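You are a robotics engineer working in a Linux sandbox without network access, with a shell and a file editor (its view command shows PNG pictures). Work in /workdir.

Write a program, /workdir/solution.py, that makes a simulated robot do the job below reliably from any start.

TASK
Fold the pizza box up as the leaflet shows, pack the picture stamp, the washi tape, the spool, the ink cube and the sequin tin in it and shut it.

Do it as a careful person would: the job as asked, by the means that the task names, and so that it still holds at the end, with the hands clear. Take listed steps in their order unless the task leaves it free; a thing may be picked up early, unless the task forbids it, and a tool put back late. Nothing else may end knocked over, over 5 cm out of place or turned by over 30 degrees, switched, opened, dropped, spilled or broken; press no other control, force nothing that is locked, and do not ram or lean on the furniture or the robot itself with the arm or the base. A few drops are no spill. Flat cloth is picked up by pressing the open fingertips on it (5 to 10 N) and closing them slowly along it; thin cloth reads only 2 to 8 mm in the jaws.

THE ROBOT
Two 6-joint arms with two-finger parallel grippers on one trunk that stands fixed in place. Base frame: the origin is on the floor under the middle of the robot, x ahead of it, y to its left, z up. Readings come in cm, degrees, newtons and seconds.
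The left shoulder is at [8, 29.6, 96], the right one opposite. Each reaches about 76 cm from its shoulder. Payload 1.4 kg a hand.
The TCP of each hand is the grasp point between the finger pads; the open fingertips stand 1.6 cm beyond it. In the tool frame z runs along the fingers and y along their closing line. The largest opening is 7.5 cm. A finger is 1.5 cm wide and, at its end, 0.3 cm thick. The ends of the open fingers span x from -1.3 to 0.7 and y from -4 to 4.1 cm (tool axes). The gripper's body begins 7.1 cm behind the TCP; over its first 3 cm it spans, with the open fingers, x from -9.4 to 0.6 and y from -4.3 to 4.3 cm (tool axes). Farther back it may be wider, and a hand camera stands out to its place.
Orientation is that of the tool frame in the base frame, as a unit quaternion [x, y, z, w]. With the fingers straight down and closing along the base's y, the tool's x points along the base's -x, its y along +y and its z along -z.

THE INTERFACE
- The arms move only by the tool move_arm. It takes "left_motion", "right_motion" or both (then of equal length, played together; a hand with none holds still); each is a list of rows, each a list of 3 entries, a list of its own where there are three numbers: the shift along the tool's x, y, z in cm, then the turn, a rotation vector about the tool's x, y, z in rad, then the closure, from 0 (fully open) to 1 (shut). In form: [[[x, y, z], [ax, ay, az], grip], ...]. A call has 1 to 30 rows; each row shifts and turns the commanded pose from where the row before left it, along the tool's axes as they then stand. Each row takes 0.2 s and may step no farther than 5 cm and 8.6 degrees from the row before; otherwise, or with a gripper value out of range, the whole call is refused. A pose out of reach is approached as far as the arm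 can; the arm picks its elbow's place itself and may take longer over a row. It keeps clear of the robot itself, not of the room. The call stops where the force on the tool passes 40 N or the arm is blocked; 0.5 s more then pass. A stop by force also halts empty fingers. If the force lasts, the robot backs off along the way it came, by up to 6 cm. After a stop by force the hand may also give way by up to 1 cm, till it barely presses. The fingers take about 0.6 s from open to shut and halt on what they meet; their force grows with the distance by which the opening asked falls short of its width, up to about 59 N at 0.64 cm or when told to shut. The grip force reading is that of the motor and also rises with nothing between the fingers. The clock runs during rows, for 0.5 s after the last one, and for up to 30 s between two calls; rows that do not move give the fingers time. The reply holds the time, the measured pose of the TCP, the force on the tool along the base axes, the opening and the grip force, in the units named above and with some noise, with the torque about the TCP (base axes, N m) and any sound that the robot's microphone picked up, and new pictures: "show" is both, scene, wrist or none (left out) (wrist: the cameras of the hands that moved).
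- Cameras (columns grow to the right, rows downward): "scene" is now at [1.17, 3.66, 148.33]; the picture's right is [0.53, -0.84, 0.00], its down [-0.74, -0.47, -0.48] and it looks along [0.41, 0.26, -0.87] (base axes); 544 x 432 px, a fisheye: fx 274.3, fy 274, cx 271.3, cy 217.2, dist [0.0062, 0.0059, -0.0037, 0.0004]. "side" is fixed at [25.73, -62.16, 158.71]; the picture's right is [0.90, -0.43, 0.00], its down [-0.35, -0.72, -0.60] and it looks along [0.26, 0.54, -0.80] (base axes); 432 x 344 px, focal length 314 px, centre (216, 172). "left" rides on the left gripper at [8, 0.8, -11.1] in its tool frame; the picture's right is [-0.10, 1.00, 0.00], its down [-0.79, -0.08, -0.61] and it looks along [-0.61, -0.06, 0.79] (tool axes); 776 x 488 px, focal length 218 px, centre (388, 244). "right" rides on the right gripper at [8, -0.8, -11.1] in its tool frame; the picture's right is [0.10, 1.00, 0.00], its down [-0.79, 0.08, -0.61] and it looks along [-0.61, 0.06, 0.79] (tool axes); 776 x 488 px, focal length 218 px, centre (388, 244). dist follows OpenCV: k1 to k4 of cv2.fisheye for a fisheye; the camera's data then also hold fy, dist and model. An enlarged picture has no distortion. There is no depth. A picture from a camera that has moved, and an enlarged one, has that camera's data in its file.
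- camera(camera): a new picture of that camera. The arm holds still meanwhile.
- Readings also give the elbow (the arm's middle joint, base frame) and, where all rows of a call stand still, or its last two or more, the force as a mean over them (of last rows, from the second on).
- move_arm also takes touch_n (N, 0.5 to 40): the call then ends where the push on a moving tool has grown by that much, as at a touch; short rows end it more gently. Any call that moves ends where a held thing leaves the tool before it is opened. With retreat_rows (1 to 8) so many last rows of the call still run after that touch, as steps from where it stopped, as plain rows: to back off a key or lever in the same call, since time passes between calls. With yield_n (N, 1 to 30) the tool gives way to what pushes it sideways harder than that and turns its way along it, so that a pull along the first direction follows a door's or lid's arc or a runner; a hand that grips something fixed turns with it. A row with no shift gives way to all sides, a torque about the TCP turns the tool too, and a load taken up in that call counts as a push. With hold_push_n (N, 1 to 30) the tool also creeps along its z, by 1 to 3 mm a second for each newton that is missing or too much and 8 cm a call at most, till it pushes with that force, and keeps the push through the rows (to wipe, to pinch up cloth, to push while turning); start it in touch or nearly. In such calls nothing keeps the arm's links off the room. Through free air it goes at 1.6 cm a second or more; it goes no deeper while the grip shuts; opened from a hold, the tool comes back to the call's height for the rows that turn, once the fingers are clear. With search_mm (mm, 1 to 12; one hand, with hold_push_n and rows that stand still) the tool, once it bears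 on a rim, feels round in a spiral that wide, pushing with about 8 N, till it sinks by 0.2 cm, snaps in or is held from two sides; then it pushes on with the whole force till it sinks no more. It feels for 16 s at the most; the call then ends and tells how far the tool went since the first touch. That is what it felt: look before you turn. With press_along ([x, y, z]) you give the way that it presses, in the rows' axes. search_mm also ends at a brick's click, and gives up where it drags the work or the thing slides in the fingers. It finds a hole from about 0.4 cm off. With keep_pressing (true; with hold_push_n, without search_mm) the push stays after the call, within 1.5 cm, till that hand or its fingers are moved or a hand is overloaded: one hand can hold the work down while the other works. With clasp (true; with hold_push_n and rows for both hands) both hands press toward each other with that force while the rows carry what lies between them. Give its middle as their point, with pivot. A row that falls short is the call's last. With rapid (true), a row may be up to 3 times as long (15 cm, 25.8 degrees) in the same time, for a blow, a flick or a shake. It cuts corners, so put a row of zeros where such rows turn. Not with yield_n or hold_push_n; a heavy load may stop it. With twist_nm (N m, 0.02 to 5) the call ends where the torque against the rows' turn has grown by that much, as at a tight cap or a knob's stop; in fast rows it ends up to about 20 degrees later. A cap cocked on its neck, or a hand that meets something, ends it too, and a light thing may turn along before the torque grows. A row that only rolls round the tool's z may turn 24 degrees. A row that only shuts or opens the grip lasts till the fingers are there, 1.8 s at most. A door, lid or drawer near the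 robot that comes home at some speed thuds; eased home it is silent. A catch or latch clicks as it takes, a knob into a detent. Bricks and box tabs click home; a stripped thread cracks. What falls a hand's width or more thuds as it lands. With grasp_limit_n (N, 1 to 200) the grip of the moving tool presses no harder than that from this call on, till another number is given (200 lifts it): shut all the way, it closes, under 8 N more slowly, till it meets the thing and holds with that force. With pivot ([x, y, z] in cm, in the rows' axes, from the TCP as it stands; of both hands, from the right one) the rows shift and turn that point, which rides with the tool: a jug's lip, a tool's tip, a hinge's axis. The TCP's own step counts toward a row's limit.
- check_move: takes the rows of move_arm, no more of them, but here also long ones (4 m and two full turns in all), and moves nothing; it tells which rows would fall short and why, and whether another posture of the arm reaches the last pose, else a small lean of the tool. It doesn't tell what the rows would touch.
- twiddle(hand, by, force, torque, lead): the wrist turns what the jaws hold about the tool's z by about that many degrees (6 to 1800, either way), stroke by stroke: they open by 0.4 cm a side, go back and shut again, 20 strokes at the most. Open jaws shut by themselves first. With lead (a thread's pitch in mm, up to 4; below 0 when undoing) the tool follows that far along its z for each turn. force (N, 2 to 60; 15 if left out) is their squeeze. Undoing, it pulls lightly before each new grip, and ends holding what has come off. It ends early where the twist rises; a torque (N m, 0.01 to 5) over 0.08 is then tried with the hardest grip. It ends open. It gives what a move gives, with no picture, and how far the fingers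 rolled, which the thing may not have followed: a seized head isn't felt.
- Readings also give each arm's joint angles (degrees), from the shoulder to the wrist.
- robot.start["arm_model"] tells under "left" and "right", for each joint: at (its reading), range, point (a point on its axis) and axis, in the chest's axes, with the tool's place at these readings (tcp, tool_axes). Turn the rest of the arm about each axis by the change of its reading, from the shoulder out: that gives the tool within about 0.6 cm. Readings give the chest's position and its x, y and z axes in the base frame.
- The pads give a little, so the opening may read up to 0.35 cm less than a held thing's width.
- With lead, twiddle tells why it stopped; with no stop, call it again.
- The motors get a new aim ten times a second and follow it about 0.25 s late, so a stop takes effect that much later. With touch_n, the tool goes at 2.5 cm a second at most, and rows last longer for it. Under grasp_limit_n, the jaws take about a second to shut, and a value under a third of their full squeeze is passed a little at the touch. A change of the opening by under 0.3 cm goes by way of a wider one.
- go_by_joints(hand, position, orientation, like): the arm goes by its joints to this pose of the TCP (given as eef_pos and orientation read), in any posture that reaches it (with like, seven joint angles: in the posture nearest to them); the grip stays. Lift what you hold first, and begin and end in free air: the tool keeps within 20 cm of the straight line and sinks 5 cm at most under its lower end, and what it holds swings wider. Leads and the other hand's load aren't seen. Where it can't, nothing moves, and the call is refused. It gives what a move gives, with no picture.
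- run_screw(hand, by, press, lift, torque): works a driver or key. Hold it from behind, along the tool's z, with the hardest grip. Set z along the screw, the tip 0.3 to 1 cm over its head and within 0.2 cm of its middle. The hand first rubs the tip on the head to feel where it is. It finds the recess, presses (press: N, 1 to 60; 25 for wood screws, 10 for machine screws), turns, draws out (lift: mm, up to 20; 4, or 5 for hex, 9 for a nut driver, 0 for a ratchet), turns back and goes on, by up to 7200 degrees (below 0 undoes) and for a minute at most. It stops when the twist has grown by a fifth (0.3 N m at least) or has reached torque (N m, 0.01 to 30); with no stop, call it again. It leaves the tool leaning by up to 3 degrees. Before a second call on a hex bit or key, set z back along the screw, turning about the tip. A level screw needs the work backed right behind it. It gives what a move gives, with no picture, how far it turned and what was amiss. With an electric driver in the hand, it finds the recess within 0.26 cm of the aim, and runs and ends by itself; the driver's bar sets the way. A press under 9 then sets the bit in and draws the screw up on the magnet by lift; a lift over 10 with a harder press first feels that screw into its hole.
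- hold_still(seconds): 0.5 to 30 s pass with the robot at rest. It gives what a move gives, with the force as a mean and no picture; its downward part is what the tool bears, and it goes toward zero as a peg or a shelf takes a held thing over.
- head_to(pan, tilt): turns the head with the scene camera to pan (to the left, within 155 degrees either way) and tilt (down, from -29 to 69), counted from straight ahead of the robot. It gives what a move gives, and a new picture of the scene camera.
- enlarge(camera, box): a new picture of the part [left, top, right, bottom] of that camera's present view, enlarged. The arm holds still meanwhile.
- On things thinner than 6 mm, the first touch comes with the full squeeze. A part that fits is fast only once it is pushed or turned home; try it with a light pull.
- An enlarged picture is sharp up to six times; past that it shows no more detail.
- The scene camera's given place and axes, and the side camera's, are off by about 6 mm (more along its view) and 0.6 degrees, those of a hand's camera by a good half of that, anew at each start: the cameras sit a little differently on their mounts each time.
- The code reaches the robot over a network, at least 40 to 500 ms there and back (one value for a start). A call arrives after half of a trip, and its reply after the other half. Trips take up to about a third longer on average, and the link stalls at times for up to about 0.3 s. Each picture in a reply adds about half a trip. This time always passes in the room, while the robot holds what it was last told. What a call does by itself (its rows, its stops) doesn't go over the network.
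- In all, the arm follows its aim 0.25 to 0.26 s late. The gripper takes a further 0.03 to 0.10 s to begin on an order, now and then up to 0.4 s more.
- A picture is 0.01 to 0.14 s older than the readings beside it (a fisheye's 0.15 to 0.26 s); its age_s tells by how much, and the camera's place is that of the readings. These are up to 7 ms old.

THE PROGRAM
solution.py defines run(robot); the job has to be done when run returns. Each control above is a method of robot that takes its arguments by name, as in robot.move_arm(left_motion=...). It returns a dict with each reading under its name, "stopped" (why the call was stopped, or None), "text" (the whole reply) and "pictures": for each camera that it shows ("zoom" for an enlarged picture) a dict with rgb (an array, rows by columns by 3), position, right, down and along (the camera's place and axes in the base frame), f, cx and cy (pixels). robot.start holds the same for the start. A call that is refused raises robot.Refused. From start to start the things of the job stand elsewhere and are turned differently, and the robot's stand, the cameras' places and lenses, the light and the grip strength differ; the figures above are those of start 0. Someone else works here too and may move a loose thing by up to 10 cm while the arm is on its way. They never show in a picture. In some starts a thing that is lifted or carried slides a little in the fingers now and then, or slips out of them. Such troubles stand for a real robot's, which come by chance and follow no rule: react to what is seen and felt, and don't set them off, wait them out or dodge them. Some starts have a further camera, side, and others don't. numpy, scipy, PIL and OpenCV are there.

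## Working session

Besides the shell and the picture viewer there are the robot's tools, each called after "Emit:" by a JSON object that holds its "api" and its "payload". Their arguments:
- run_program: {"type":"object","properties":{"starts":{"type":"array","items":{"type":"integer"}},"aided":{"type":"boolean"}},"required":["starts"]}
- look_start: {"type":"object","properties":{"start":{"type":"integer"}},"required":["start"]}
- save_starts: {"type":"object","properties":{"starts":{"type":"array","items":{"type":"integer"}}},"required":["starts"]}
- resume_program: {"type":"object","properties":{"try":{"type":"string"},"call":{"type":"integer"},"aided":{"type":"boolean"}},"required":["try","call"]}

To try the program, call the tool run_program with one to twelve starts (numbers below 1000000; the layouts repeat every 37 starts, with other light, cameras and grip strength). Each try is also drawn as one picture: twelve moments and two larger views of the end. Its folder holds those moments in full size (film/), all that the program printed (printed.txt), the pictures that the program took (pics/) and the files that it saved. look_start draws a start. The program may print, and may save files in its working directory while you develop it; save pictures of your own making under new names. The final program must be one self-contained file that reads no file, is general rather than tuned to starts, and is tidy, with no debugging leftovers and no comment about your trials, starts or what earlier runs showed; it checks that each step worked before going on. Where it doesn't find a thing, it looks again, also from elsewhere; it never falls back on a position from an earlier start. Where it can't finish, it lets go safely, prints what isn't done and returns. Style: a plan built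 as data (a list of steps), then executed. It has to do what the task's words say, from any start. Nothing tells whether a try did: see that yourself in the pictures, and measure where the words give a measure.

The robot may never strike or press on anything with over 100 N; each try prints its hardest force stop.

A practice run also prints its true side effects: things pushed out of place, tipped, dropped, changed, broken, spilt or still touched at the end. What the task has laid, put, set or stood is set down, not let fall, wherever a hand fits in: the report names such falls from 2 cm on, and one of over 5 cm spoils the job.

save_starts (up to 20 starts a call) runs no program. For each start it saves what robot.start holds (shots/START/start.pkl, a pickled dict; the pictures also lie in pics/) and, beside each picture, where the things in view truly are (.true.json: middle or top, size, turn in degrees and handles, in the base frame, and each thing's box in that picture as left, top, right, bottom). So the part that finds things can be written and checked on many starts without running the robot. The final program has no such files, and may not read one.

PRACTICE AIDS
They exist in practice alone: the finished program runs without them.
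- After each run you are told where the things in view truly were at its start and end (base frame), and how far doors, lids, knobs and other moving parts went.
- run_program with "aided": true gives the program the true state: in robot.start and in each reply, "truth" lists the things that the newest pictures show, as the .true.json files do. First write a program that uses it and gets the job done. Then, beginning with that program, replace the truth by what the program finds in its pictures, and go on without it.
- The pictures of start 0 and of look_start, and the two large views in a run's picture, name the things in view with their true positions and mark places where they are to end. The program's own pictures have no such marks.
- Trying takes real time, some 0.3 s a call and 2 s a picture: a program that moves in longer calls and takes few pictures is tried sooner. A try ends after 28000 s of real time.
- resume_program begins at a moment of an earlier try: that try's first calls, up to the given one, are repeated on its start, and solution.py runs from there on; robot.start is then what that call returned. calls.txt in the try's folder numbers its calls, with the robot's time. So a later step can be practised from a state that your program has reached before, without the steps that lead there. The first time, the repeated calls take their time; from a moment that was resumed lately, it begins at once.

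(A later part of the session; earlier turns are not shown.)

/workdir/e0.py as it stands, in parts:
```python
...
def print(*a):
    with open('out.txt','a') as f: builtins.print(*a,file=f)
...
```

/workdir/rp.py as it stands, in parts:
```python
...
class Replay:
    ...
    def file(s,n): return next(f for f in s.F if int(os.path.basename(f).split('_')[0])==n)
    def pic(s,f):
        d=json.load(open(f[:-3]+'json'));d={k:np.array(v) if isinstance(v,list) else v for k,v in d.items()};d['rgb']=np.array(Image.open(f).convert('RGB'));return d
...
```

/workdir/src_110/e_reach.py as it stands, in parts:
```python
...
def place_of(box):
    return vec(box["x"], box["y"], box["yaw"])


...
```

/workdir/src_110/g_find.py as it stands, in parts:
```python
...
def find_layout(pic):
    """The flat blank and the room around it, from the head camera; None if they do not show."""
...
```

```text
truly, at the end (base frame, cm): pizza box middle [38.5, -9.8, 74.1], turned -164.0 degrees; picture stamp middle [36.6, -14.5, 75.4], turned 107.0 degrees; pizza box inside top [38.5, -10.0, 74.3], turned -164.0 degrees; washi tape middle [42.7, -13.7, 75.2], turned 94.0 degrees; spool middle [41.1, -9.0, 75.8], turned 80.0 degrees; ink cube middle [40.4, -5.3, 75.3], turned 107.0 degrees; sequin tin middle [35.0, -8.2, 75.4], turned 93.0 degrees; pizza box right back ear middle [35.7, -19.3, 76.7], turned to 89.4 degrees (shut 90.0, open 0.0); pizza box back wall middle [40.9, -18.2, 76.7], turned to 87.7 degrees (shut 90.0, open 0.0); pizza box left back ear middle [45.9, -16.4, 76.7], turned to 89.5 degrees (shut 90.0, open 0.0); goods board middle [45.4, 20.5, 74.4], turned 140.0 degrees; pizza box right lid wing middle [31.4, -12.3, 77.0], turned to 96.8 degrees (shut 90.0, open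 0.0); pizza box right side middle [30.6, -12.1, 76.7], turned to 89.6 degrees (shut 90.0, open 0.0); pizza box lid middle [38.6, -10.5, 79.0], turned to 94.1 degrees (shut 90.0, open 0.0); pizza box left lid wing middle [46.0, -8.1, 77.0], turned to 90.0 degrees (shut 90.0, open 0.0); pizza box left side middle [46.3, -7.5, 76.7], turned to 89.6 degrees (shut 90.0, open 0.0)
truly, parts that move: pizza box right front ear turns from 90 (shut) to 0 (open) degrees: -0 at the start, -28.5 to 156.4 on the way, 89.6 at the end; pizza box right side turns from 90 (shut) to 0 (open) degrees: -0 at the start, -0.4 to 148.6 on the way, 89.6 at the end; pizza box front wall turns from 90 (shut) to 0 (open) degrees: -0 at the start, -6.2 to 90.5 on the way, 89.5 at the end; pizza box wall top turns from 90 (shut) to 0 (open) degrees: -0 at the start, -0.6 to 96.8 on the way, 86.8 at the end; pizza box inner wall turns from 90 (shut) to 0 (open) degrees: -0 at the start, -0.4 to 109.1 on the way, 92.7 at the end; pizza box right back ear turns from 90 (shut) to 0 (open) degrees: 0 at the start, -29 to 162 on the way, 89.4 at the end; pizza box left front ear turns from 90 (shut) to 0 (open) degrees: -0 at the start, -57.4 to 144.4 on the way, 89.6 at the end; pizza box back wall turns from 90 (shut) to 0 (open) degrees: -0 at the start, -0.9 to 90.5 on the way, 87.7 at the end
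done: stand the sides up
done: crease the sides
done: turn the ears in
done: raise the front wall
done: roll the inner wall into its slots
done: stand the wings up
done: stand the flap up
done: pack the goods
done: set right any that have shifted
done: raise the back wall
done: shut the lid
done: press the tabs home

start 352: the program ran to its end; ended at 1792 s after 824 calls; force stops 2, the hardest at 40 N; side effects: none; picture: runs/111_start352/film.png
truly, at the start (base frame, cm): pizza box middle [44.1, -30.7, 74.1], turned -13.0 degrees; picture stamp middle [55.0, 14.4, 75.9], turned 101.0 degrees; pizza box inside top [44.2, -30.5, 74.3], turned -13.0 degrees; washi tape middle [45.9, 13.4, 75.7], turned 95.0 degrees; spool middle [49.8, 21.1, 76.3], turned 95.0 degrees; ink cube middle [59.4, 22.2, 75.8], turned 86.0 degrees; sequin tin middle [64.2, 15.2, 75.9], turned 95.0 degrees; pizza box left back ear middle [36.1, -17.4, 74.1], turned to 0.0 degrees (shut 90.0, open 0.0); pizza box left lid wing middle [39.5, -6.8, 74.1], turned to 0.0 degrees (shut 90.0, open 0.0); pizza box left side middle [33.7, -28.3, 74.1], turned to -0.0 degrees (shut 90.0, open 0.0); pizza box back wall middle [46.6, -19.7, 74.1], turned to -0.0 degrees (shut 90.0, open 0.0); pizza box lid middle [48.9, -9.3, 74.1], turned to 0.0 degrees (shut 90.0, open 0.0); goods board middle [54.7, 17.8, 74.4], turned 95.0 degrees; pizza box lid flap middle [51.1, 0.7, 74.1], turned to 0.0 degrees (shut 90.0, open 0.0); pizza box left front ear middle [31.2, -39.3, 74.1], turned to -0.0 degrees (shut 90.0, open 0.0); pizza box right lid wing middle [58.4, -11.0, 74.1], turned to 0.0 degrees (shut 90.0, open 0.0)
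truly, at the end (base frame, cm): pizza box middle [43.0, -17.8, 74.1], turned 14.0 degrees; picture stamp middle [45.2, -13.4, 75.4], turned 104.0 degrees; pizza box inside top [42.9, -17.6, 74.3], turned 14.0 degrees; washi tape middle [38.4, -12.9, 75.2], turned 4.0 degrees; spool middle [40.5, -18.7, 75.8], turned 35.0 degrees; ink cube middle [41.2, -23.3, 75.3], turned 14.0 degrees; sequin tin middle [46.7, -20.1, 75.4], turned 66.0 degrees; pizza box left front ear middle [39.8, -27.1, 76.7], turned to 89.6 degrees (shut 90.0, open 0.0); pizza box wall top middle [44.9, -25.9, 79.3], turned to 88.5 degrees (shut 90.0, open 0.0); pizza box front wall middle [45.0, -26.2, 76.7], turned to 89.5 degrees (shut 90.0, open 0.0); pizza box inner wall middle [44.9, -25.6, 76.8], turned to 92.0 degrees (shut 90.0, open 0.0); pizza box lid flap middle [44.7, -25.2, 76.6], turned to 83.9 degrees (shut 90.0, open 0.0); pizza box left side middle [35.0, -19.7, 76.7], turned to 89.6 degrees (shut 90.0, open 0.0); pizza box left lid wing middle [35.4, -19.2, 77.0], turned to 90.7 degrees (shut 90.0, open 0.0); pizza box right front ear middle [50.0, -24.7, 76.6], turned to 89.6 degrees (shut 90.0, open 0.0); pizza box lid middle [42.8, -17.1, 79.0], turned to 94.4 degrees (shut 90.0, open 0.0)
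truly, parts that move: pizza box left back ear turns from 90 (shut) to 0 (open) degrees: 0 at the start, -39.5 to 162.5 on the way, 89.5 at the end; pizza box left lid wing turns from 90 (shut) to 0 (open) degrees: 0 at the start, 0 to 156.4 on the way, 90.7 at the end; pizza box left side turns from 90 (shut) to 0 (open) degrees: -0 at the start, -0 to 151.2 on the way, 89.6 at the end; pizza box back wall turns from 90 (shut) to 0 (open) degrees: -0 at the start, -2.9 to 90.5 on the way, 87.7 at the end; pizza box lid turns from 90 (shut) to 0 (open) degrees: 0 at the start, -1.4 to 94.4 on the way, 94.4 at the end; pizza box lid flap turns from 90 (shut) to 0 (open) degrees: 0 at the start, 0 to 108.8 on the way, 83.9 at the end; pizza box left front ear turns from 90 (shut) to 0 (open) degrees: -0 at the start, -39 to 156.5 on the way, 89.6 at the end; pizza box right lid wing turns from 90 (shut) to 0 (open) degrees: 0 at the start, 0 to 162 on the way, 90.3 at the end
done: stand the sides up
done: crease the sides
done: turn the ears in
done: raise the front wall
done: roll the inner wall into its slots
done: stand the wings up
done: stand the flap up
done: pack the goods
done: set right any that have shifted
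done: raise the back wall
done: shut the lid
done: press the tabs home

start 356: the program ran to its end; ended at 1560 s after 750 calls; force stops 2, the hardest at 40 N; side effects: none; picture: runs/111_start356/film.png
truly, at the start (base frame, cm): pizza box middle [46.3, -16.4, 74.1], turned -15.0 degrees; picture stamp middle [50.3, 31.0, 75.9], turned -68.0 degrees; pizza box inside top [46.3, -16.2, 74.3], turned -15.0 degrees; washi tape middle [59.1, 33.7, 75.7], turned -74.0 degrees; spool middle [56.7, 25.3, 76.3], turned -74.0 degrees; ink cube middle [47.6, 22.5, 75.8], turned -83.0 degrees; sequin tin middle [41.5, 28.4, 75.9], turned -74.0 degrees; pizza box left back ear middle [38.8, -2.9, 74.1], turned to 0.0 degrees (shut 90.0, open 0.0); pizza box left side middle [35.9, -13.7, 74.1], turned to -0.0 degrees (shut 90.0, open 0.0); pizza box left lid wing middle [42.5, 7.6, 74.1], turned to 0.0 degrees (shut 90.0, open 0.0); pizza box back wall middle [49.1, -5.5, 74.1], turned to -0.0 degrees (shut 90.0, open 0.0); goods board middle [51.3, 27.7, 74.4], turned -74.0 degrees; pizza box left front ear middle [33.1, -24.6, 74.1], turned to -0.0 degrees (shut 90.0, open 0.0); pizza box lid middle [51.8, 4.8, 74.1], turned to 0.0 degrees (shut 90.0, open 0.0); pizza box lid flap middle [54.4, 14.7, 74.1], turned to 0.0 degrees (shut 90.0, open 0.0); pizza box front wall middle [43.5, -27.3, 74.1], turned to -0.0 degrees (shut 90.0, open 0.0)
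truly, at the end (base frame, cm): pizza box middle [51.7, -16.1, 74.1], turned 23.0 degrees; picture stamp middle [53.1, -11.4, 75.4], turned -67.0 degrees; pizza box inside top [51.7, -16.0, 74.3], turned 23.0 degrees; washi tape middle [47.0, -12.7, 75.2], turned -140.0 degrees; spool middle [49.6, -17.3, 75.8], turned -140.0 degrees; ink cube middle [50.9, -21.6, 75.3], turned -156.0 degrees; sequin tin middle [56.0, -17.6, 75.4], turned -110.0 degrees; goods board middle [51.3, 27.7, 74.4], turned -74.0 degrees; pizza box left front ear middle [50.2, -25.9, 76.7], turned to 89.6 degrees (shut 90.0, open 0.0); pizza box left side middle [44.2, -19.4, 76.7], turned to 89.7 degrees (shut 90.0, open 0.0); pizza box left lid wing middle [44.6, -18.8, 77.0], turned to 92.2 degrees (shut 90.0, open 0.0); pizza box wall top middle [55.0, -23.8, 79.3], turned to 88.8 degrees (shut 90.0, open 0.0); pizza box front wall middle [55.2, -24.1, 76.7], turned to 89.5 degrees (shut 90.0, open 0.0); pizza box inner wall middle [54.9, -23.5, 76.7], turned to 91.7 degrees (shut 90.0, open 0.0); pizza box lid flap middle [54.7, -23.1, 76.6], turned to 83.8 degrees (shut 90.0, open 0.0); pizza box lid middle [51.5, -15.5, 78.9], turned to 94.4 degrees (shut 90.0, open 0.0)
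truly, parts that move: pizza box left back ear turns from 90 (shut) to 0 (open) degrees: 0 at the start, -34.9 to 162.5 on the way, 89.5 at the end; pizza box left side turns from 90 (shut) to 0 (open) degrees: -0 at the start, -3.2 to 149.9 on the way, 89.7 at the end; pizza box left lid wing turns from 90 (shut) to 0 (open) degrees: 0 at the start, 0 to 155.4 on the way, 92.2 at the end; pizza box back wall turns from 90 (shut) to 0 (open) degrees: -0 at the start, -1.8 to 90.6 on the way, 87.7 at the end; pizza box left front ear turns from 90 (shut) to 0 (open) degrees: -0 at the start, -34.4 to 156.1 on the way, 89.6 at the end; pizza box lid turns from 90 (shut) to 0 (open) degrees: 0 at the start, -1.4 to 94.4 on the way, 94.4 at the end; pizza box lid flap turns from 90 (shut) to 0 (open) degrees: 0 at the start, 0 to 114.7 on the way, 83.8 at the end; pizza box front wall turns from 90 (shut) to 0 (open) degrees: -0 at the start, -0.2 to 90.5 on the way, 89.5 at the end
done: stand the sides up
done: crease the sides
done: turn the ears in
done: raise the front wall
done: roll the inner wall into its slots
done: stand the wings up
done: stand the flap up
done: pack the goods
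done: set right any that have shifted
done: raise the back wall
done: shut the lid
done: press the tabs home

start 360: the program ran to its end; ended at 1675 s after 777 calls; force stops 1, the hardest at 40 N; side effects: none; picture: runs/111_start360/film.png
truly, at the start (base frame, cm): pizza box middle [39.0, -29.2, 74.1], turned -9.0 degrees; picture stamp middle [43.1, 23.3, 75.9], turned 64.0 degrees; pizza box inside top [39.0, -29.0, 74.3], turned -9.0 degrees; washi tape middle [35.2, 28.0, 75.7], turned 58.0 degrees; spool middle [43.0, 31.8, 76.3], turned 58.0 degrees; ink cube middle [51.3, 27.0, 75.8], turned 49.0 degrees; sequin tin middle [50.9, 18.5, 75.9], turned 58.0 degrees; pizza box left lid wing middle [32.8, -5.7, 74.1], turned to 0.0 degrees (shut 90.0, open 0.0); pizza box left back ear middle [30.1, -16.5, 74.1], turned to 0.0 degrees (shut 90.0, open 0.0); goods board middle [44.9, 26.2, 74.4], turned 58.0 degrees; pizza box lid middle [42.3, -7.5, 74.1], turned to 0.0 degrees (shut 90.0, open 0.0); pizza box back wall middle [40.7, -18.1, 74.1], turned to -0.0 degrees (shut 90.0, open 0.0); pizza box lid flap middle [43.8, 2.6, 74.1], turned to 0.0 degrees (shut 90.0, open 0.0); pizza box left side middle [28.4, -27.6, 74.1], turned to -0.0 degrees (shut 90.0, open 0.0); pizza box right lid wing middle [51.9, -8.6, 74.1], turned to 0.0 degrees (shut 90.0, open 0.0); pizza box right back ear middle [51.3, -19.7, 74.1], turned to 0.0 degrees (shut 90.0, open 0.0)
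truly, at the end (base frame, cm): pizza box middle [38.2, -18.6, 74.1], turned 6.0 degrees; picture stamp middle [40.8, -13.7, 75.4], turned -85.0 degrees; pizza box inside top [38.1, -18.4, 74.3], turned 6.0 degrees; washi tape middle [34.9, -13.7, 75.2], turned 111.0 degrees; spool middle [35.8, -19.2, 75.8], turned 2.0 degrees; ink cube middle [35.7, -23.6, 75.3], turned 6.0 degrees; sequin tin middle [41.6, -21.1, 75.4], turned 18.0 degrees; pizza box wall top middle [39.0, -26.9, 79.3], turned to 87.4 degrees (shut 90.0, open 0.0); pizza box left front ear middle [33.8, -27.4, 76.7], turned to 89.6 degrees (shut 90.0, open 0.0); pizza box front wall middle [39.0, -27.3, 76.7], turned to 89.5 degrees (shut 90.0, open 0.0); pizza box inner wall middle [38.9, -26.6, 76.8], turned to 93.1 degrees (shut 90.0, open 0.0); pizza box lid flap middle [38.9, -26.1, 76.5], turned to 83.7 degrees (shut 90.0, open 0.0); pizza box right front ear middle [44.1, -26.4, 76.7], turned to 89.6 degrees (shut 90.0, open 0.0); pizza box left side middle [30.0, -19.4, 76.7], turned to 89.6 degrees (shut 90.0, open 0.0); pizza box lid middle [38.1, -17.9, 78.9], turned to 94.5 degrees (shut 90.0, open 0.0); pizza box left lid wing middle [30.4, -18.9, 76.9], turned to 89.7 degrees (shut 90.0, open 0.0)
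truly, parts that move: pizza box left lid wing turns from 90 (shut) to 0 (open) degrees: 0 at the start, 0 to 163.2 on the way, 89.7 at the end; pizza box left back ear turns from 90 (shut) to 0 (open) degrees: 0 at the start, -32.1 to 162.6 on the way, 89.6 at the end; pizza box lid turns from 90 (shut) to 0 (open) degrees: 0 at the start, -1.2 to 94.6 on the way, 94.5 at the end; pizza box back wall turns from 90 (shut) to 0 (open) degrees: -0 at the start, -1.3 to 90.5 on the way, 87.7 at the end; pizza box lid flap turns from 90 (shut) to 0 (open) degrees: 0 at the start, 0 to 110 on the way, 83.7 at the end; pizza box left side turns from 90 (shut) to 0 (open) degrees: -0 at the start, -0 to 149.3 on the way, 89.6 at the end; pizza box right lid wing turns from 90 (shut) to 0 (open) degrees: 0 at the start, 0 to 153.7 on the way, 91.6 at the end; pizza box right back ear turns from 90 (shut) to 0 (open) degrees: 0 at the start, -41.5 to 158.9 on the way, 89.5 at the end
done: stand the sides up
done: crease the sides
done: turn the ears in
done: raise the front wall
done: roll the inner wall into its slots
done: stand the wings up
done: stand the flap up
done: pack the goods
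done: set right any that have shifted
done: raise the back wall
done: shut the lid
done: press the tabs home
```

```bash
cd /workdir; tail -32 runs/111_start344/calls.txt | tr '\n' ';' ; echo; tail -22 runs/111_start349/calls.txt | tr '\n' ';'; echo; tail -22 runs/111_start348/calls.txt | tr '\n' ';'; echo; ls runs/111_start344/pics | grep png | tr '\n' ' '; cat rp.py; cat src/x_dbg.py | cut -c1-260
```

```text
37 77.3 s move_arm;38 77.5 s camera;39 81.1 s move_arm;40 81.3 s camera;41 88.2 s move_arm;42 88.4 s camera;43 90.1 s move_arm;44 90.3 s camera;45 96.8 s move_arm;46 97.0 s camera;47 103.5 s move_arm;48 103.8 s camera;49 105.5 s move_arm;50 105.8 s camera;51 111.5 s move_arm;52 112.7 s head_to;53 113.1 s enlarge;54 114.7 s head_to;55 115.0 s enlarge;56 116.6 s head_to;57 116.9 s enlarge;58 118.3 s head_to;59 118.7 s enlarge;60 121.8 s move_arm;61 125.6 s hold_still;62 127.2 s move_arm;63 130.9 s hold_still;64 133.3 s move_arm;65 137.1 s hold_still;66 139.6 s move_arm;67 143.4 s hold_still;68 148.6 s move_arm;
1033 2130.9 s move_arm;1034 2131.7 s move_arm;1035 2132.6 s move_arm;1036 2133.4 s move_arm;1037 2135.3 s move_arm;1038 2136.4 s move_arm;1039 2136.5 s camera;1040 2146.2 s move_arm;1041 2151.7 s move_arm;1042 2155.5 s move_arm;1043 2158.8 s move_arm;1044 2158.9 s camera;1045 2175.3 s move_arm;1046 2180.6 s move_arm;1047 2180.7 s camera;1048 2184.3 s move_arm;1049 2186.4 s move_arm;1050 2197.1 s hold_still;1051 2199.3 s move_arm;1052 2200.8 s move_arm;1053 2200.9 s camera;1054 2206.7 s move_arm;
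727 1560.0 s move_arm;728 1560.9 s move_arm;729 1561.8 s move_arm;730 1563.7 s move_arm;731 1564.7 s move_arm;732 1564.9 s camera;733 1580.1 s move_arm;734 1585.3 s move_arm;735 1589.2 s move_arm;736 1592.5 s move_arm;737 1592.7 s camera;738 1611.2 s move_arm;739 1616.3 s move_arm;740 1616.5 s camera;741 1619.1 s move_arm;742 1620.9 s move_arm;743 1621.9 s move_arm;744 1632.5 s hold_still;745 1634.6 s move_arm;746 1636.1 s move_arm;747 1636.3 s camera;748 1642.2 s move_arm;
000_left.png 000_right.png 000_scene.png 000_side.png 004_scene.png 006_zoom.png 009_zoom.png 011_zoom.png 012_right.png 015_right.png 017_right.png 020_right.png 023_right.png 026_right.png 029_right.png 031_right.png 034_right.png 038_zoom.png 040_zoom.png 042_zoom.png 043_left.png 046_left.png 048_left.png 051_left.png 054_left.png 056_left.png 059_left.png 062_left.png 064_left.png 067_scene.png 068_zoom.png 069_scene.png 070_zoom.png 071_scene.png 072_zoom.png 073_scene.png 074_zoom.png # replay of a clean run's pictures:  R=Replay('103_start201')
from dev import *
import dev,sys,os
np.set_printoptions(precision=1,suppress=True,linewidth=200)
class Replay:
    class Refused(Exception): pass
    def __init__(s,run):
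        s.run=run;s.start=pickle.load(open(f'shots/{run.split("start")[1]}/start.pkl','rb'))
        s.F=[f for f in sorted(glob.glob(f'runs/{run}/pics/*.png'),key=lambda f:int(os.path.basename(f).split('_')[0])) if '/000_' not in f]
        s.job=job=Job(s);s.cam={}
        for a in job.body.arms:
            p=s.start['pictures'][a.name];s.cam[a.name]=(a.turn.T@(p['position']-a.tip),a.turn.T@np.c_[p['right'],p['down'],p['along']])
        c=f'runs/{run}/cal.pkl'
        if not os.path.exists(c):
            k=next(i for i,f in enumerate(s.F) if 'scene' not in f);job.box,job.room=find_layout(s.pic(s.F[k-1]));rough=place_of(job.box);S=[];zs=[]
            for f in s.F[k:]:
                if 'scene' in f: break
                if 'zoom' in f: zs.append(s.pic(f));continue
                a=s.at(f);job.drift=(2,2,4) if zs else (.7,.7,1.5)
                if zs: a.mount=find_mount(a,zs);zs=[]
                if job.look(a,views=[None]):
                    S.append((a,a.pose(),a.error_at(*a.pose()),place_of(job.box)));print(f[-13:],a.joints,a.error,end='\n' if '-v' in sys.argv else '\r');job.box=placed(job.box,calibrate(job.body.arms,S,rough))
            pickle.dump((dict(job.box),vars(job.room),[(a.mount,a.offsets) for a in job.body.arms]),open(c,'wb'));print()
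        b,r,m=pickle.load(open(c,'rb'));job.box=Box(b);job.room=Room(0,0,0);vars(job.room).update(r);job.doubt=(.2,.2,.2,.7,.7,.35)
        for a,(a.mount,a.offsets) in zip(job.body.arms,m): pass
    def file(s,n): return next(f for f in s.F if int(os.path.basename(f).split('_')[0])==n)
    def pic(s,f):
        d=json.load(open(f[:-3]+'json'));d={k:np.array(v) if isinstance(v,list) else v for k,v in d.items()};d['rgb']=np.array(Image.open(f).convert('RGB'));return d
    def at(s,f):
        f=s.file(f) if isinstance(f,int) else f
        a=getattr(s.job.body,f.split('_')[-1][:-4]);s.now=p=s.pic(f);o,R=s.cam[a.name]
        a.turn=Rotation.from_matrix(np.c_[p['right'],p['down'],p['along']]@R.T).as_matrix();a.tip=p['position']-a.turn@o
        a.joints=a.solve(a.tip,a.turn)[0]+a.offsets;return a
    def camera(s,camera): return {'pictures':{camera:s.now}}
    def look(s,n,keys=('back','lid','flap')):
        a=s.at(n);job=s.job;sp=dict(job.spans);b,e,m=job.glance(a);job.glance=lambda a:(b,e,m);ok=job.look(a,views=[None]);del job.glance
        print(n,a.name[0],ok,place_of(b),*[f"{k} {b[k]:.0f}/{m.get(k,-1):.1f}" for k in keys],'all %.2f'%m.get('all',0),list(job.spans))
        s.shown=shifted(a.view(s.now),a.tip,e);return cv2.resize(draw(b,s.shown),(582,366),interpolation=cv2.INTER_AREA)
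FOLDED={k:90. for k in CREASES};FOLDED.update(back=0,lid=0,flap=52)
import time,pickle
from PIL import Image
np.set_printoptions(precision=2,suppress=True,linewidth=170)
def tr(r):
    o=[]
    for t in r.get('truth',[]):
        n=t['name'].replace('pizza box','').strip().replace('right ','R').replace('left ','L').replace('front ','f').replace('back ','b').replace('lid w','w')
        if 'now' in t and abs(t['now'])>1.5: o.append(f"{n} {t['now']:.0f}")
        if n=='': o.append(f"{t['centre'][0]},{t['centre'][1]},{t['yaw']:.0f}"+(f" t{t['tilt']}" if t['tilt'] else ''))
    return '; '.join(sorted(o))
TN={'front wall':'front','wall top':'top','inner wall':'inner','back wall':'back','lid flap':'flap','right lid wing':'right wing','left lid wing':'left wing'}
def tbox(r,box=None):
    box=box or flat_box(0,0,0);ch={}
    for t in r['truth']:
        n=t['name'].replace('pizza box','').strip()
        if n=='': ch.update(x=t['centre'][0],y=t['centre'][1],yaw=t['yaw'])
        elif 'now' in t: ch[TN.get(n,n)]=t['now']
    return box.but(ch)
def patch(robot):
    if 'arm_model' not in robot.start: robot.start['arm_model']=ARM_MODEL
def rep(b,arm,tag):
    print(tag,(arm.tip-arm.command[0]).round(1),arm.force.round(0),arm.width,b.reply[arm.name+'_grasp_force'],tr(b.reply),b.reply['stopped'] or '',*[l for l in b.reply['text'].split('\n') if 'sound' in l or 'click' in l or 'heard' in l])
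ARM_MODEL= {'left': {'at': [11.4, 20.19, 0.0, 86.66, 73.43, 90.21, 11.26], 'range': [[-148.0, 173.0], [-88.0, 118.0], [0.0, 0.0], [2.0, 175.0], [-88.0, 88.0], [2.0, 178.0], [-118.0, 118.0]], 'point': [[6.0, 30.0, -4.09], [7.96, 29.6, 0.0], [7.96, 29.6, 0.0], [
```

View /workdir/runs/111_start344/film.png

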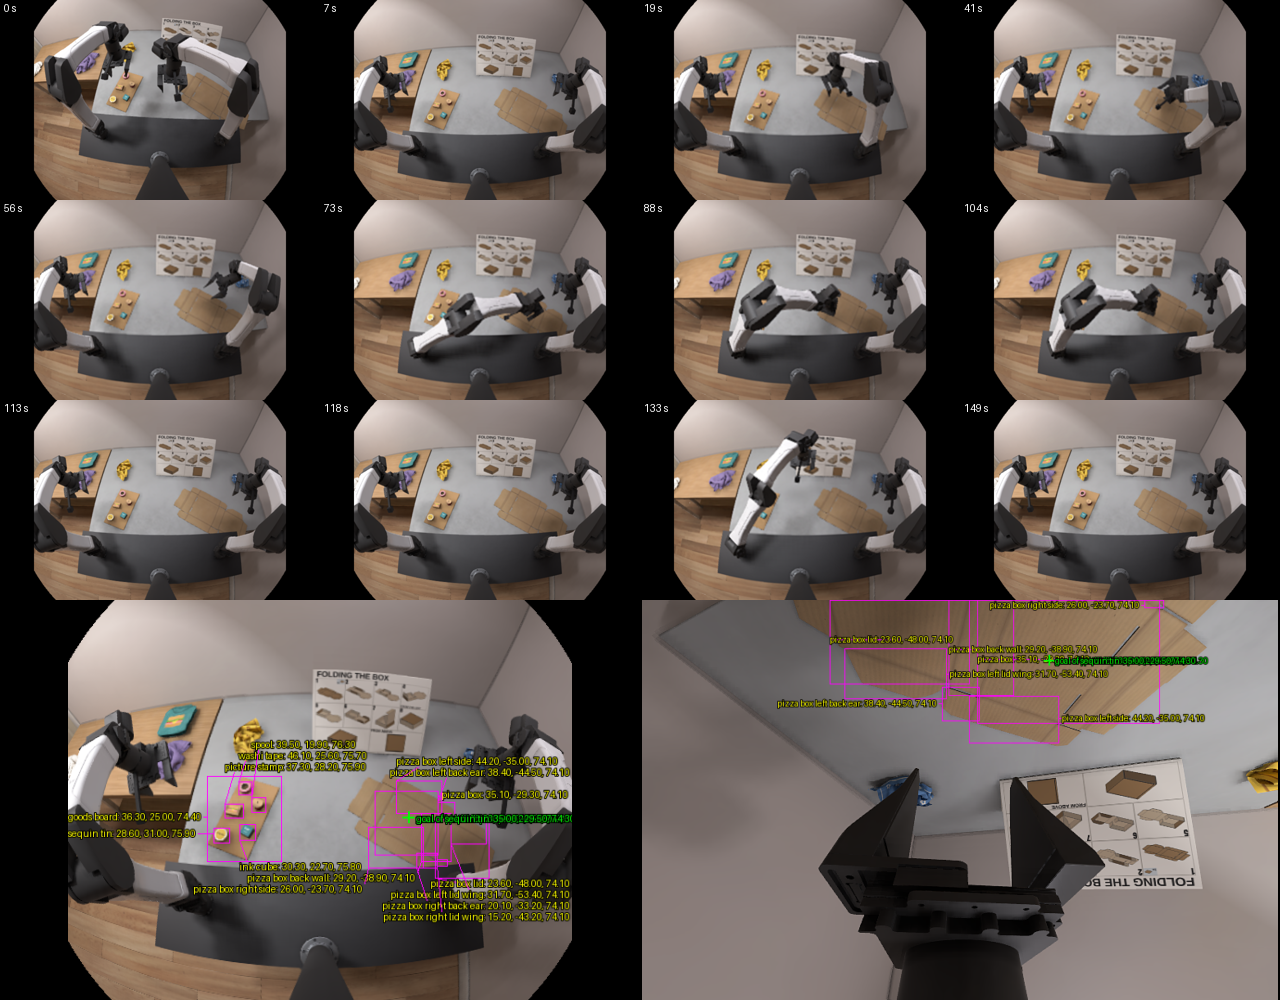

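```bash
cd /workdir; sed -n 68,130p src/g_find.py; cat src/g_pack.py
```

```text
def frame(inner, outer):
    return lambda xy: bar(outer, outer)(xy) & ~bar(inner, inner)(xy)


# A thing to pack: its size, the turn after which it looks the same (0 if round), its place in the box, the least
# likeness to know it by, and its marks: a colour, a depth below the top, a shape, and a weight for or against it.
Good = namedtuple("Good", "name size symmetry slot least marks")

GOODS = [
    Good("ink cube", (3.4, 3.4, 2.0), 90, (-3.0, -4.25), 0.2,
         [("teal", 0, bar(3.4, 3.4), 1), ("teal", 0, frame(3.4, 4.4), -0.7), ("teal", 0, ring(4, 5), -6)]),
    Good("spool", (3.8, 3.8, 3.0), 0, (-2.6, 0.05), 0.14,
         [("wood", 0, ring(0.5, 1.9), 1.5), ("red", 0, disc(1.9), -3), ("red", 2, disc(1.7), 0.3),
          ("hole", 0, disc(0.25), 0.7), ("pink", 0, disc(2.5), -4)]),
    Good("washi tape", (4.2, 4.2, 1.8), 0, (-2.9, 5.15), 0.2,
         [("pink", 0, ring(1.4, 2.1), 0.8), ("pink", 0, disc(1.3), -1), ("pink", 0, ring(2.2, 2.8), -0.7)]),
    Good("sequin tin", (4.4, 4.4, 2.2), 0, (3.0, -2.4), 0.42,
         [("yellow", 0, disc(1.85), 1), ("yellow", 0, ring(1.9, 2.4), -2), ("yellow", 0, ring(2.5, 4.5), -3),
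          ("teal", 0, ring(1.9, 2.6), -6)]),
    Good("picture stamp", (5.0, 3.6, 2.2), 360, (3.1, 3.9), 0.2,
         [("green", 0, bar(3.6, 0.4, 0.12), 0.5), ("green", 0, bar(5.4, 2.4), -1),
          ("salmon", 0, bar(3.6, 0.4, -0.48), 0.5), ("salmon", 0, bar(5.4, 2.4), -1)]),
]


def colours(logs, step):
    """How much of each colour (0 to 1) shows at each point, measured against the brown of the card nearby."""
    tints = np.stack([logs[..., 0] - logs[..., 1], logs[..., 1] - logs[..., 2], logs[..., 1]], -1)
    usual = vec(0.25, 0.33, np.median(logs[..., 1]))
    brown = (abs(tints - usual)[..., :2] < 0.18).all(-1)
    red, yellow, light = np.moveaxis(tints - np.median(np.vstack([tints[brown], [usual] * 200]), 0), -1, 0)
    around = ring(0.55, 0.9)(np.moveaxis(np.indices((27, 27)) - 13, 0, -1) * step).astype(np.uint8)
    bright, glare, _ = np.moveaxis(np.clip(14 * (logs - np.log(238)), 0, 1), -1, 0)
    signs = {"teal": [-4 * red - 1.8, 3 * light + 3], "pink": [7 * red + 1.2 * bright, -7 * yellow - 1.3, 4 * light + 2.4],
             "yellow": [5 * (yellow - red) - 0.85 + glare, 10 * yellow - 0.6 + 2.6 * glare, 7 * red + 2.8, 4 * light + 1.6],
             "green": [-5 * red, 5 * yellow], "salmon": [7 * red + 0.7 * bright, -7 * yellow],
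             "red": [5 * red - 1, -3 * light - 1.5], "hole": [2.5 * (cv2.erode(light, around) - light) + 0.1],
             "wood": [2 - 9 * abs(red), 2 - 8 * abs(yellow), 4 * light + 3]}
    return {name: np.min(values, 0).clip(0, 1) for name, values in signs.items()}


def find_good(pic, good, near, reach, ground):
    """The foot and yaw of a thing within reach of a point; None if it does not show. ground(point) is a height."""
    def share(shape):
        return lambda xy: shape(xy) / shape(xy).sum()

    def merit(shares):
        return np.prod([part.clip(0) ** weight if weight > 0 else np.exp(weight * part)
                        for part, (*_, weight) in zip(shares, good.marks)], 0)

    place, yaws = vec(*near[:2], 0), np.arange(0, good.symmetry or 1, 10)
    for step, window in ((0.16, reach), (0.07, 1.0)):
        top = ground(place * (1, 1, 0)) + good.size[2]
        maps = {depth: from_above(pic, place - window - 5, place + window + 5, top - depth, step)
                for _, depth, *_ in good.marks}
        shown = {depth: colours(logs, step) for depth, (_, logs) in maps.items()}
        layers = [(shown[depth][colour], share(shape)) for colour, depth, shape, _ in good.marks]
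        score, place = best_cover(maps[0][0], layers, 5, yaws, merit)
        yaws = place[2] + (np.arange(-8, 9, 2) if good.symmetry else yaws)
    return (vec(*place[:2], top - good.size[2]), place[2]) if score > good.least else None


# Packing.


def rim(good, foot, yaw):
    """Points around the top of a thing."""
    length, width, height = good.size
    ways = np.array([toward(angle) for angle in range(0, 360, 15)])
    if good.symmetry:
        ways /= abs(ways).max(1, keepdims=True)
    return foot + (ways * (length / 2, width / 2, 0)) @ spin(-Z * yaw) + height * Z


def half_size(good):
    """Half the extent of a packed thing, along the box's x and y."""
    return vec(*good.size[1::-1]) / 2


def fits(good, place, low=(-6.5, -6.4), high=(6.5, 8.9)):
    """Whether a thing at this place in the box leaves room for the wings, the flap and the back wall."""
    return ((place - half_size(good) > low) & (place + half_size(good) < high)).all(-1)


class Pack(Task):
    """Picks a thing up from above, carries it over the wall and sets it down at its place in the box."""

    attempts = 7

    def __init__(self, good):
        self.good, self.name = good, good.name
        self.job, self.shy, self.checks, self.laid = None, 0.0, 0, False

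    def prepare(self, job):
        self.job = job
        self.seek()

    def done(self, job):
        return self.name in job.packed

    def spot(self, pic, near, reach):
        found = find_good(pic, self.good, near, reach, self.job.ground)
        if found:
            self.job.goods[self.name] = found
        return found

    def seek(self):
        """Finds the thing with the head camera: where it was, on the board, in the box or between the two."""
        job = self.job
        board, box = vec(*job.room.board[:2], TABLE), job.box.point(0, 0)
        for near in (*job.goods.get(self.name, ())[:1], board, box, (board + box) / 2):
            if self.spot(job.close_up(near), near, 22):
                return
        arm = job.body.left
        for near in (board, box):
            job.go(arm, arm.pointing(near))
            if self.spot(job.picture(arm), near, 22):
                return
        raise Trouble(f"the {self.name} is not to be seen")

    def width(self, yaw):
        return self.good.size[yaw % 180 == 90]

    @staticmethod
    def grip(foot, yaw, lean, width, rise=0.0):
        tip = foot + toward(yaw) * (sin(lean) - 0.5) + Z * (0.35 + 0.6 * sin(lean) + rise)
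        return tip, hand_turn(yaw, lean, yaw), width

    def pick_turn(self, arm, key):
        """The hand's best yaw and lean to take the thing so that it can be set down in a way; None if there are none."""
        job = self.job
        foot, lies = job.goods[self.name]
        others = [rim(good, *job.goods[good.name]) for good in GOODS if good is not self.good]
        points, options = np.vstack([raised_edges(job.box), *others]), []
        for yaw, tilt in product(lies + key[0] - 90 + np.arange(0, 360, min(180, self.good.symmetry) or 15), (0, 6, 12)):
            poses = [self.grip(foot, yaw, min(43, key[1] + tilt), self.width(key[0]) + 1.5, rise) for rise in (0, 7.5)]
            margin = min(map(arm.margin, poses))
            if margin > 0:
                hits = clashes(points, poses[0]) + clashes(points, (*poses[0][:2], self.width(key[0]) - 0.6))
                cost = 0.05 * abs(wrap(yaw - arm.bearing(foot))) + 0.7 * tilt + 2 * hits
                options.append((min(margin, 8) - cost, yaw, min(43, key[1] + tilt)))
        return max(options)[1:] if options else None

    def neighbours(self):
        """The rims of the things that are packed already, for a box at the origin."""
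        return [rim(good, vec(*self.job.packed[good.name], TABLE + CARD), 90) for good in GOODS
                if good.name in self.job.packed]

    def slot(self):
        """The thing's place in the box, or the next best where a neighbour has come to lie too near."""
        places = self.good.slot + 0.3 * np.array(list(product(range(-32, 33), repeat=2)))
        places = places[fits(self.good, places, (-5.6, -6.1), (5.6, 7.6))]
        merit = -0.35 * np.linalg.norm(places - self.good.slot, axis=1) ** 0.5
        for other in GOODS:
            if other is not self.good:
                gaps = abs(places - self.job.packed.get(other.name, other.slot)) - half_size(other) - half_size(self.good)
                gap = (gaps - (0.7, 0)).max(1)
                merit += np.minimum(gap, 0.9) if other.name in self.job.packed else 0.2 * np.minimum(gap, 0.5)
        return places[merit.argmax()]

    def ways(self, box):
        points, slot, ways = np.vstack([raised_edges(box), *self.neighbours()]), box.point(*self.slot(), CARD), []
        for key in product(range(0, 360, 90 if self.good.symmetry else 30), (5, 18, 26, 32)):
            poses = [self.grip(slot, *key, self.width(key[0]) + 0.9, rise) for rise in (8, 4, 0)]
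            hits = max(clashes(points, pose) for pose in poses)
            if hits <= self.job.room.slack / 2:
                arms = [arm.name for arm in self.job.body.arms if self.pick_turn(arm, key)]
                ways.append(Way(key, poses, 0.2 * abs(key[1] - 18) + 3 * abs(cos(key[0])) + 2 * hits, None, arms))
        return ways

    def approach(self, job, arm, way, rest):
        job.park(job.other(arm))

    def sight(self, arm, key):
        """Comes down over the thing, and sees it from two heights, whose parallax tells how far down it truly lies.

        Tells its foot and the hand's yaw and lean for it; None if it has moved or is out of reach.
        """
        job, feet, slopes = self.job, [], []
        for rise in (16, 7.5):
            foot, turn = job.goods[self.name][0], self.pick_turn(arm, key)
            if not turn:
                return None
            job.go(arm, arm.raised(self.grip(foot, *turn, WIDEST), foot[2] + rise))
            pic = job.picture(arm)
            if not self.spot(pic, foot, 14):
                return self.seek()
            feet.append(job.goods[self.name][0])
            line = feet[-1] + self.good.size[2] * Z - pic["position"]
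            slopes.append(line / -line[2])
        if np.linalg.norm(feet[1] - feet[0]) > 1.5:
            return None
        (yaw, lean), parallax = turn, slopes[1] - slopes[0]
        if self.good.symmetry:
            yaw += (job.goods[self.name][1] - yaw + 45) % 90 - 45
        deeper = np.clip((feet[0] - feet[1]) @ parallax / (parallax @ parallax + 0.08), -1.0, 0.3)
        return feet[1] + (deeper - self.shy) * slopes[1], yaw, lean

    def pick(self, arm, key):
        """Follows the thing until it lies still under the hand, and lifts it. Tells where and how it was taken."""
        move, taken = self.job.body.move, next(filter(None, (self.sight(arm, key) for _ in range(4))), None)
        if not taken:
            return None
        opening = self.width(key[0]) + (1.2 if self.job.in_box(taken[0]) else 2.4)
        down = self.lower(arm, taken, opening, 0.55)
        if down:
            move(arm, *[self.grip(*taken, 0)] * 8, grasp_limit_n=16)
        else:
            self.shy = min(0.6, self.shy + 0.3)
        held = down and self.holds(arm, key, 0.19 + 0.04 * self.checks)
        move(arm, *(self.grip(*taken, 0 if held else opening, rise) for rise in ((0, 0, 0, 7.5) if down else [7.5])), pace=1.5)
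        return taken if held and self.holds(arm, key) else None

    def holds(self, arm, key, slack=0.5):
        return abs(arm.width - self.width(key[0]) + 0.1) < slack

    def lower(self, arm, where, width, lag):
        """Brings the fingertips down to a foot. Tells whether they got there, or have come to rest on something."""
        down = self.job.body.move(arm, *(self.grip(*where, width, rise) for rise in (4, 1, 0.4, 0, 0, 0)), pace=1)
        return down and arm.tip[2] < arm.command[0][2] + lag

    def set_down(self, arm, where, anyhow=False):
        self.job.go(arm, self.grip(*where, 0, 7))
        opening = arm.width + 1
        if not (self.lower(arm, where, 0, 1.0) or anyhow):
            raise Blocked(f"the {self.name} cannot be set down at its place")
        self.job.body.move(arm, *[self.grip(*where, opening)] * 5, self.grip(*where, opening, 8), pace=1.2)

    def attempt(self, job, arm, key):
        def at_slot():
            return job.box.point(*self.slot(), CARD + self.shy), job.box["yaw"] + key[0], key[1]

        taken = self.pick(arm, key)
        if not taken:
            return
        self.laid = False
        try:
            job.go(arm, self.grip(*at_slot(), 0, 8))
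            job.expect({}, 0.5, 1)
            job.look(arm)
            if self.holds(arm, key):
                self.set_down(arm, at_slot())
                job.goods[self.name] = (job.box.point(*self.slot(), CARD), job.box["yaw"] + 90)
                self.laid = True
        except Trouble:
            self.set_down(arm, taken, anyhow=True)
            raise

    def leaves_room(self, place):
        """Whether the thing leaves room for those that are still to come."""
        slots = [vec(*good.slot) for good in GOODS if good is not self.good and good.name not in self.job.packed]
        return all(np.linalg.norm(place - slot) > min(5.7, np.linalg.norm(slot - self.good.slot)) - 0.7 for slot in slots)

    def check(self, job, arm, way):
        """Looks whether the thing lies well, and whether those that were packed before still do."""
        for aside in (0, 50, -50):
            job.go(arm, arm.pointing(job.goods[self.name][0], aside))
            if job.in_box(job.goods[self.name][0]):
                job.look(arm)
            pic = job.picture(arm)
            if self.spot(pic, job.goods[self.name][0], 10):
                break
        else:
            self.seek()
        for good in GOODS:
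            found = good.name in job.packed and find_good(pic, good, job.box.point(*job.packed[good.name]), 5, job.ground)
            if found:
                job.goods[good.name], job.packed[good.name] = found, job.box.local(found[0])[:2]
                if not fits(good, job.packed[good.name], (-6.9, -6.8), (6.9, 9.3)):
                    del job.packed[good.name]
        self.checks += 1
        foot = job.goods[self.name][0]
        place = job.box.local(foot)[:2]
        well = fits(self.good, place) and self.leaves_room(place) or np.linalg.norm(place - self.slot()) < 0.5
        if self.laid and well or job.in_box(foot) and self.checks > 4:
            job.packed[self.name] = place
        if len(job.packed) == len(GOODS):
            job.room.goods_height = 1.3
```

Emit:
{"api": "save_starts", "payload": {"starts": [344]}}

```text
shots/344: start.pkl, pics/000_scene.true.json, pics/000_right.true.json, pics/000_left.true.json, pics/000_side.true.json
```

View /workdir/runs/111_start344/pics/074_zoom.png

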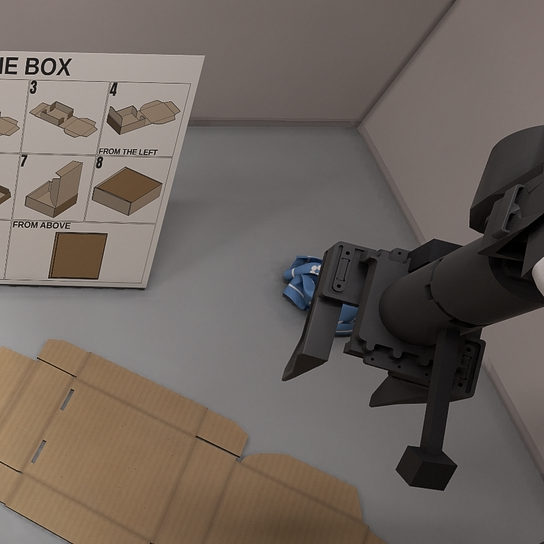

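```bash
cd /workdir; sed -n 1,62p src/g_find.py; cat > t75.py <<'E'
from rp import *
R=Replay('111_start344');print(place_of(R.job.box),vars(R.job.room))
b,r=find_layout(R.pic(R.file(4)));print(place_of(b),vars(r))
ims=[Image.open(R.file(n)).convert('RGB').resize((400,400)) for n in (4,68,70,72)]
A=Image.new('RGB',(1600,400));[A.paste(m,(400*i,0)) for i,m in enumerate(ims)];A.save('pics/m.png')
E
python3 t75.py
```

```text
# Finding things on the table.


def from_above(pic, low, high, height, step):
    """A grid of points at a height, and the logarithms of the colours that the picture shows there."""
    x, y = np.mgrid[low[0]:high[0]:step, low[1]:high[1]:step]
    points = np.stack([x, y, np.full_like(x, height)], -1)
    return points, np.log(sample(pic["rgb"], project(pic, points)).astype(np.float32) + 10)


def best_cover(points, layers, reach, yaws, merit=sum):
    """The place where shapes cover most; layers pairs each map of gains with a shape's weight at given points."""
    step = points[1, 0, 0] - points[0, 0, 0]
    offsets = np.moveaxis(np.indices((2 * int(reach / step) + 1,) * 2) - int(reach / step), 0, -1) * step
    found = []
    for yaw in yaws:
        local = offsets @ spin(Z * yaw)[:2, :2]
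        score = merit([cv2.filter2D(gain.astype(np.float32), -1, shape(local).astype(np.float32),
                                    borderType=cv2.BORDER_CONSTANT) for gain, shape in layers])
        found.append((float(score.max()), *points.reshape(-1, 3)[score.argmax(), :2], yaw))
    return max(found)[0], vec(*max(found)[1:])


def find_layout(pic):
    """The flat blank and the room around it, from the head camera; None if they do not show."""
    step = 0.5
    points, logs = from_above(pic, (10, -80), (90, 70), TABLE, step)
    x, y = points[..., 0], points[..., 1]
    warmth, light = logs[..., 0] - logs[..., 2], logs[..., 1]
    middle = (x > 38) & (x < 62) & (abs(y) < 35)
    plain = np.median(logs[middle & (warmth < np.percentile(warmth[middle], 25))], 0)
    warmth, light = warmth - plain[0] + plain[2], light - plain[1]
    warmth *= 0.55 / np.clip(np.percentile(warmth[middle], 90), 0.2, 0.6)
    grey = (abs(warmth) < 0.2) & (light > -0.45)
    near = x[np.argmax(np.convolve(grey[:, abs(y[0] + 5) < 40].mean(1) > 0.15, np.ones(16), "valid") == 16), 0]
    left = y[0, grey[(x[:, 0] > near) & (x[:, 0] < near + 45)].mean(0) > 0.35].max(initial=0)
    dark = cv2.dilate(((light < -0.6) & (warmth < 0.25)).astype(np.uint8), np.ones((5, 5))) > 0
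    known = (x > near) & ~dark
    gain = np.where(y < left, np.clip((warmth - 0.3) / 0.12, -1, 1), -1) * known

    def blank(xy, margin=0.05):
        return np.any([inside(outline, xy, margin) for *_, outline in PANELS.values()], 0)

    area, place = best_cover(points, [(gain, blank)], 36, range(0, 360, 3))
    taken = blank((points[..., :2] - place[:2]) @ spin(Z * place[2])[:2, :2], 2.0)
    gain = np.where(grey | (y > left) | taken & (gain > 0) | (x < near), -1, 1) * ~dark
    board_area, board = best_cover(points, [(gain, lambda xy: (abs(xy) < BOARD / 2).all(-1))], 16, range(0, 180, 3))
    if area * step ** 2 < 650 or board_area * step ** 2 < 220:
        return None
    room = Room(near, near + 35, board)
    busy = cv2.morphologyEx(logs, cv2.MORPH_GRADIENT, np.ones((3, 3))).max(-1) > 0.35
    behind = busy & ~taken & (room.off_board(points) > 3) & (x > near + 26) & (y > -35) & (y < 25)
    room.far = min(room.far, np.sort(np.r_[x[behind], [np.inf] * 20])[15])
    return flat_box(*place), room


def disc(radius):
    return lambda xy: np.linalg.norm(xy, axis=-1) < radius


def ring(inner, outer):
    return lambda xy: disc(outer)(xy) & ~disc(inner)(xy)
012_right.png [ -8.8  13.2 114.5  52.3  89.9  17.3] [-0.   0.   0.1  0.7 -0.8  0.3]015_right.png [15.2 34.8 88.2 57.7 90.7  0.6] [ 0.3 -0.3 -0.1 -0.4  0.   0.2]017_right.png [ 31.7  35.9  83.   59.4 120.6 -32.2] [-0.  -0.  -0.2 -0.6  0.6  0. ]020_right.png [ -8.7  28.4 110.4  39.1  61.1  38.6] [-0.   0.   0.1 -0.3 -0.4 -0.1]023_right.png [ 32.   35.5  83.6  59.  120.5 -31.9] [-0.  -0.1 -0.2 -0.3  0.3  0. ]026_right.png [ -1.4  11.2 143.  -15.4  85.7  57. ] [-0.   0.   0.  -0.2  0.  -0.1]029_right.png [-10.   25.4  90.8  56.2  61.9 -71.1] [-0.  -0.   0.   0.5  0.2  0.3]031_right.png [ 32.   34.9  83.6  58.9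 120.3 -32.4] [ 0.   0.  -0.1 -0.3  0.2  0.2]034_right.png [-14.1  22.4 103.1  55.3  61.1  32.3] [ 0.   0.   0.1 -0.1 -0.2 -0.2]/043_left.png [ 68.1  61.5  47.   31.2  90.8 -19. ] [ 0.1  0.1 -1.3  2.6 -1.1  0.4]/046_left.png [66.9 59.3 55.4 21.6 87.8 -0.4] [-0.1 -0.1 -0.1  0.6 -0.4 -0. ]/048_left.png [50.4 40.5 94.   2.  84.2 56. ] [ 0.1 -0.2  0.2  0.3  0.1  0.3]/051_left.png [38.5 54.4 48.2 70.1 57.4 40.1] [ 0.1 -0.2  0.4  0.6 -0.3  0.5]/054_left.png [ 59.6  40.3  94.8   1.1  89.9 -57.1] [ 0.  -0.   0.  -0.   0.3 -0.1]/056_left.png [ 59.6  40.3  94.8   1.1  89.9 -57.2] [-0.  -0.   0.  -0.   0.1 -0.1]/059_left.png [38.2 55.3 46.2 71.2 57.6 39.4] [-0.  -0.2  0.3  0.4 -0.7  0.3]/062_left.png [ 59.4  40.4  94.9   0.5  89.6 -57.3] [ 0.   0.  -0.  -0.1  0.3 -0.2]/064_left.png [ 59.5  40.3  94.8   0.6  89.6 -57.3] [ 0.   0.  -0.  -0.1  0.2 -0. ]
[ 35.2 -29.2 149. ] {'near': np.float64(19.0), 'far': np.float64(47.0), 'board': array([ 81.5, -67. ,   3. ]), 'goods_height': 4, 'barred': set(), 'slack': 0}
[ 35.  -29.5 147. ] {'near': np.float64(19.0), 'far': np.float64(47.0), 'board': array([ 81.5, -67. ,   3. ]), 'goods_height': 4, 'barred': set(), 'slack': 0}
```

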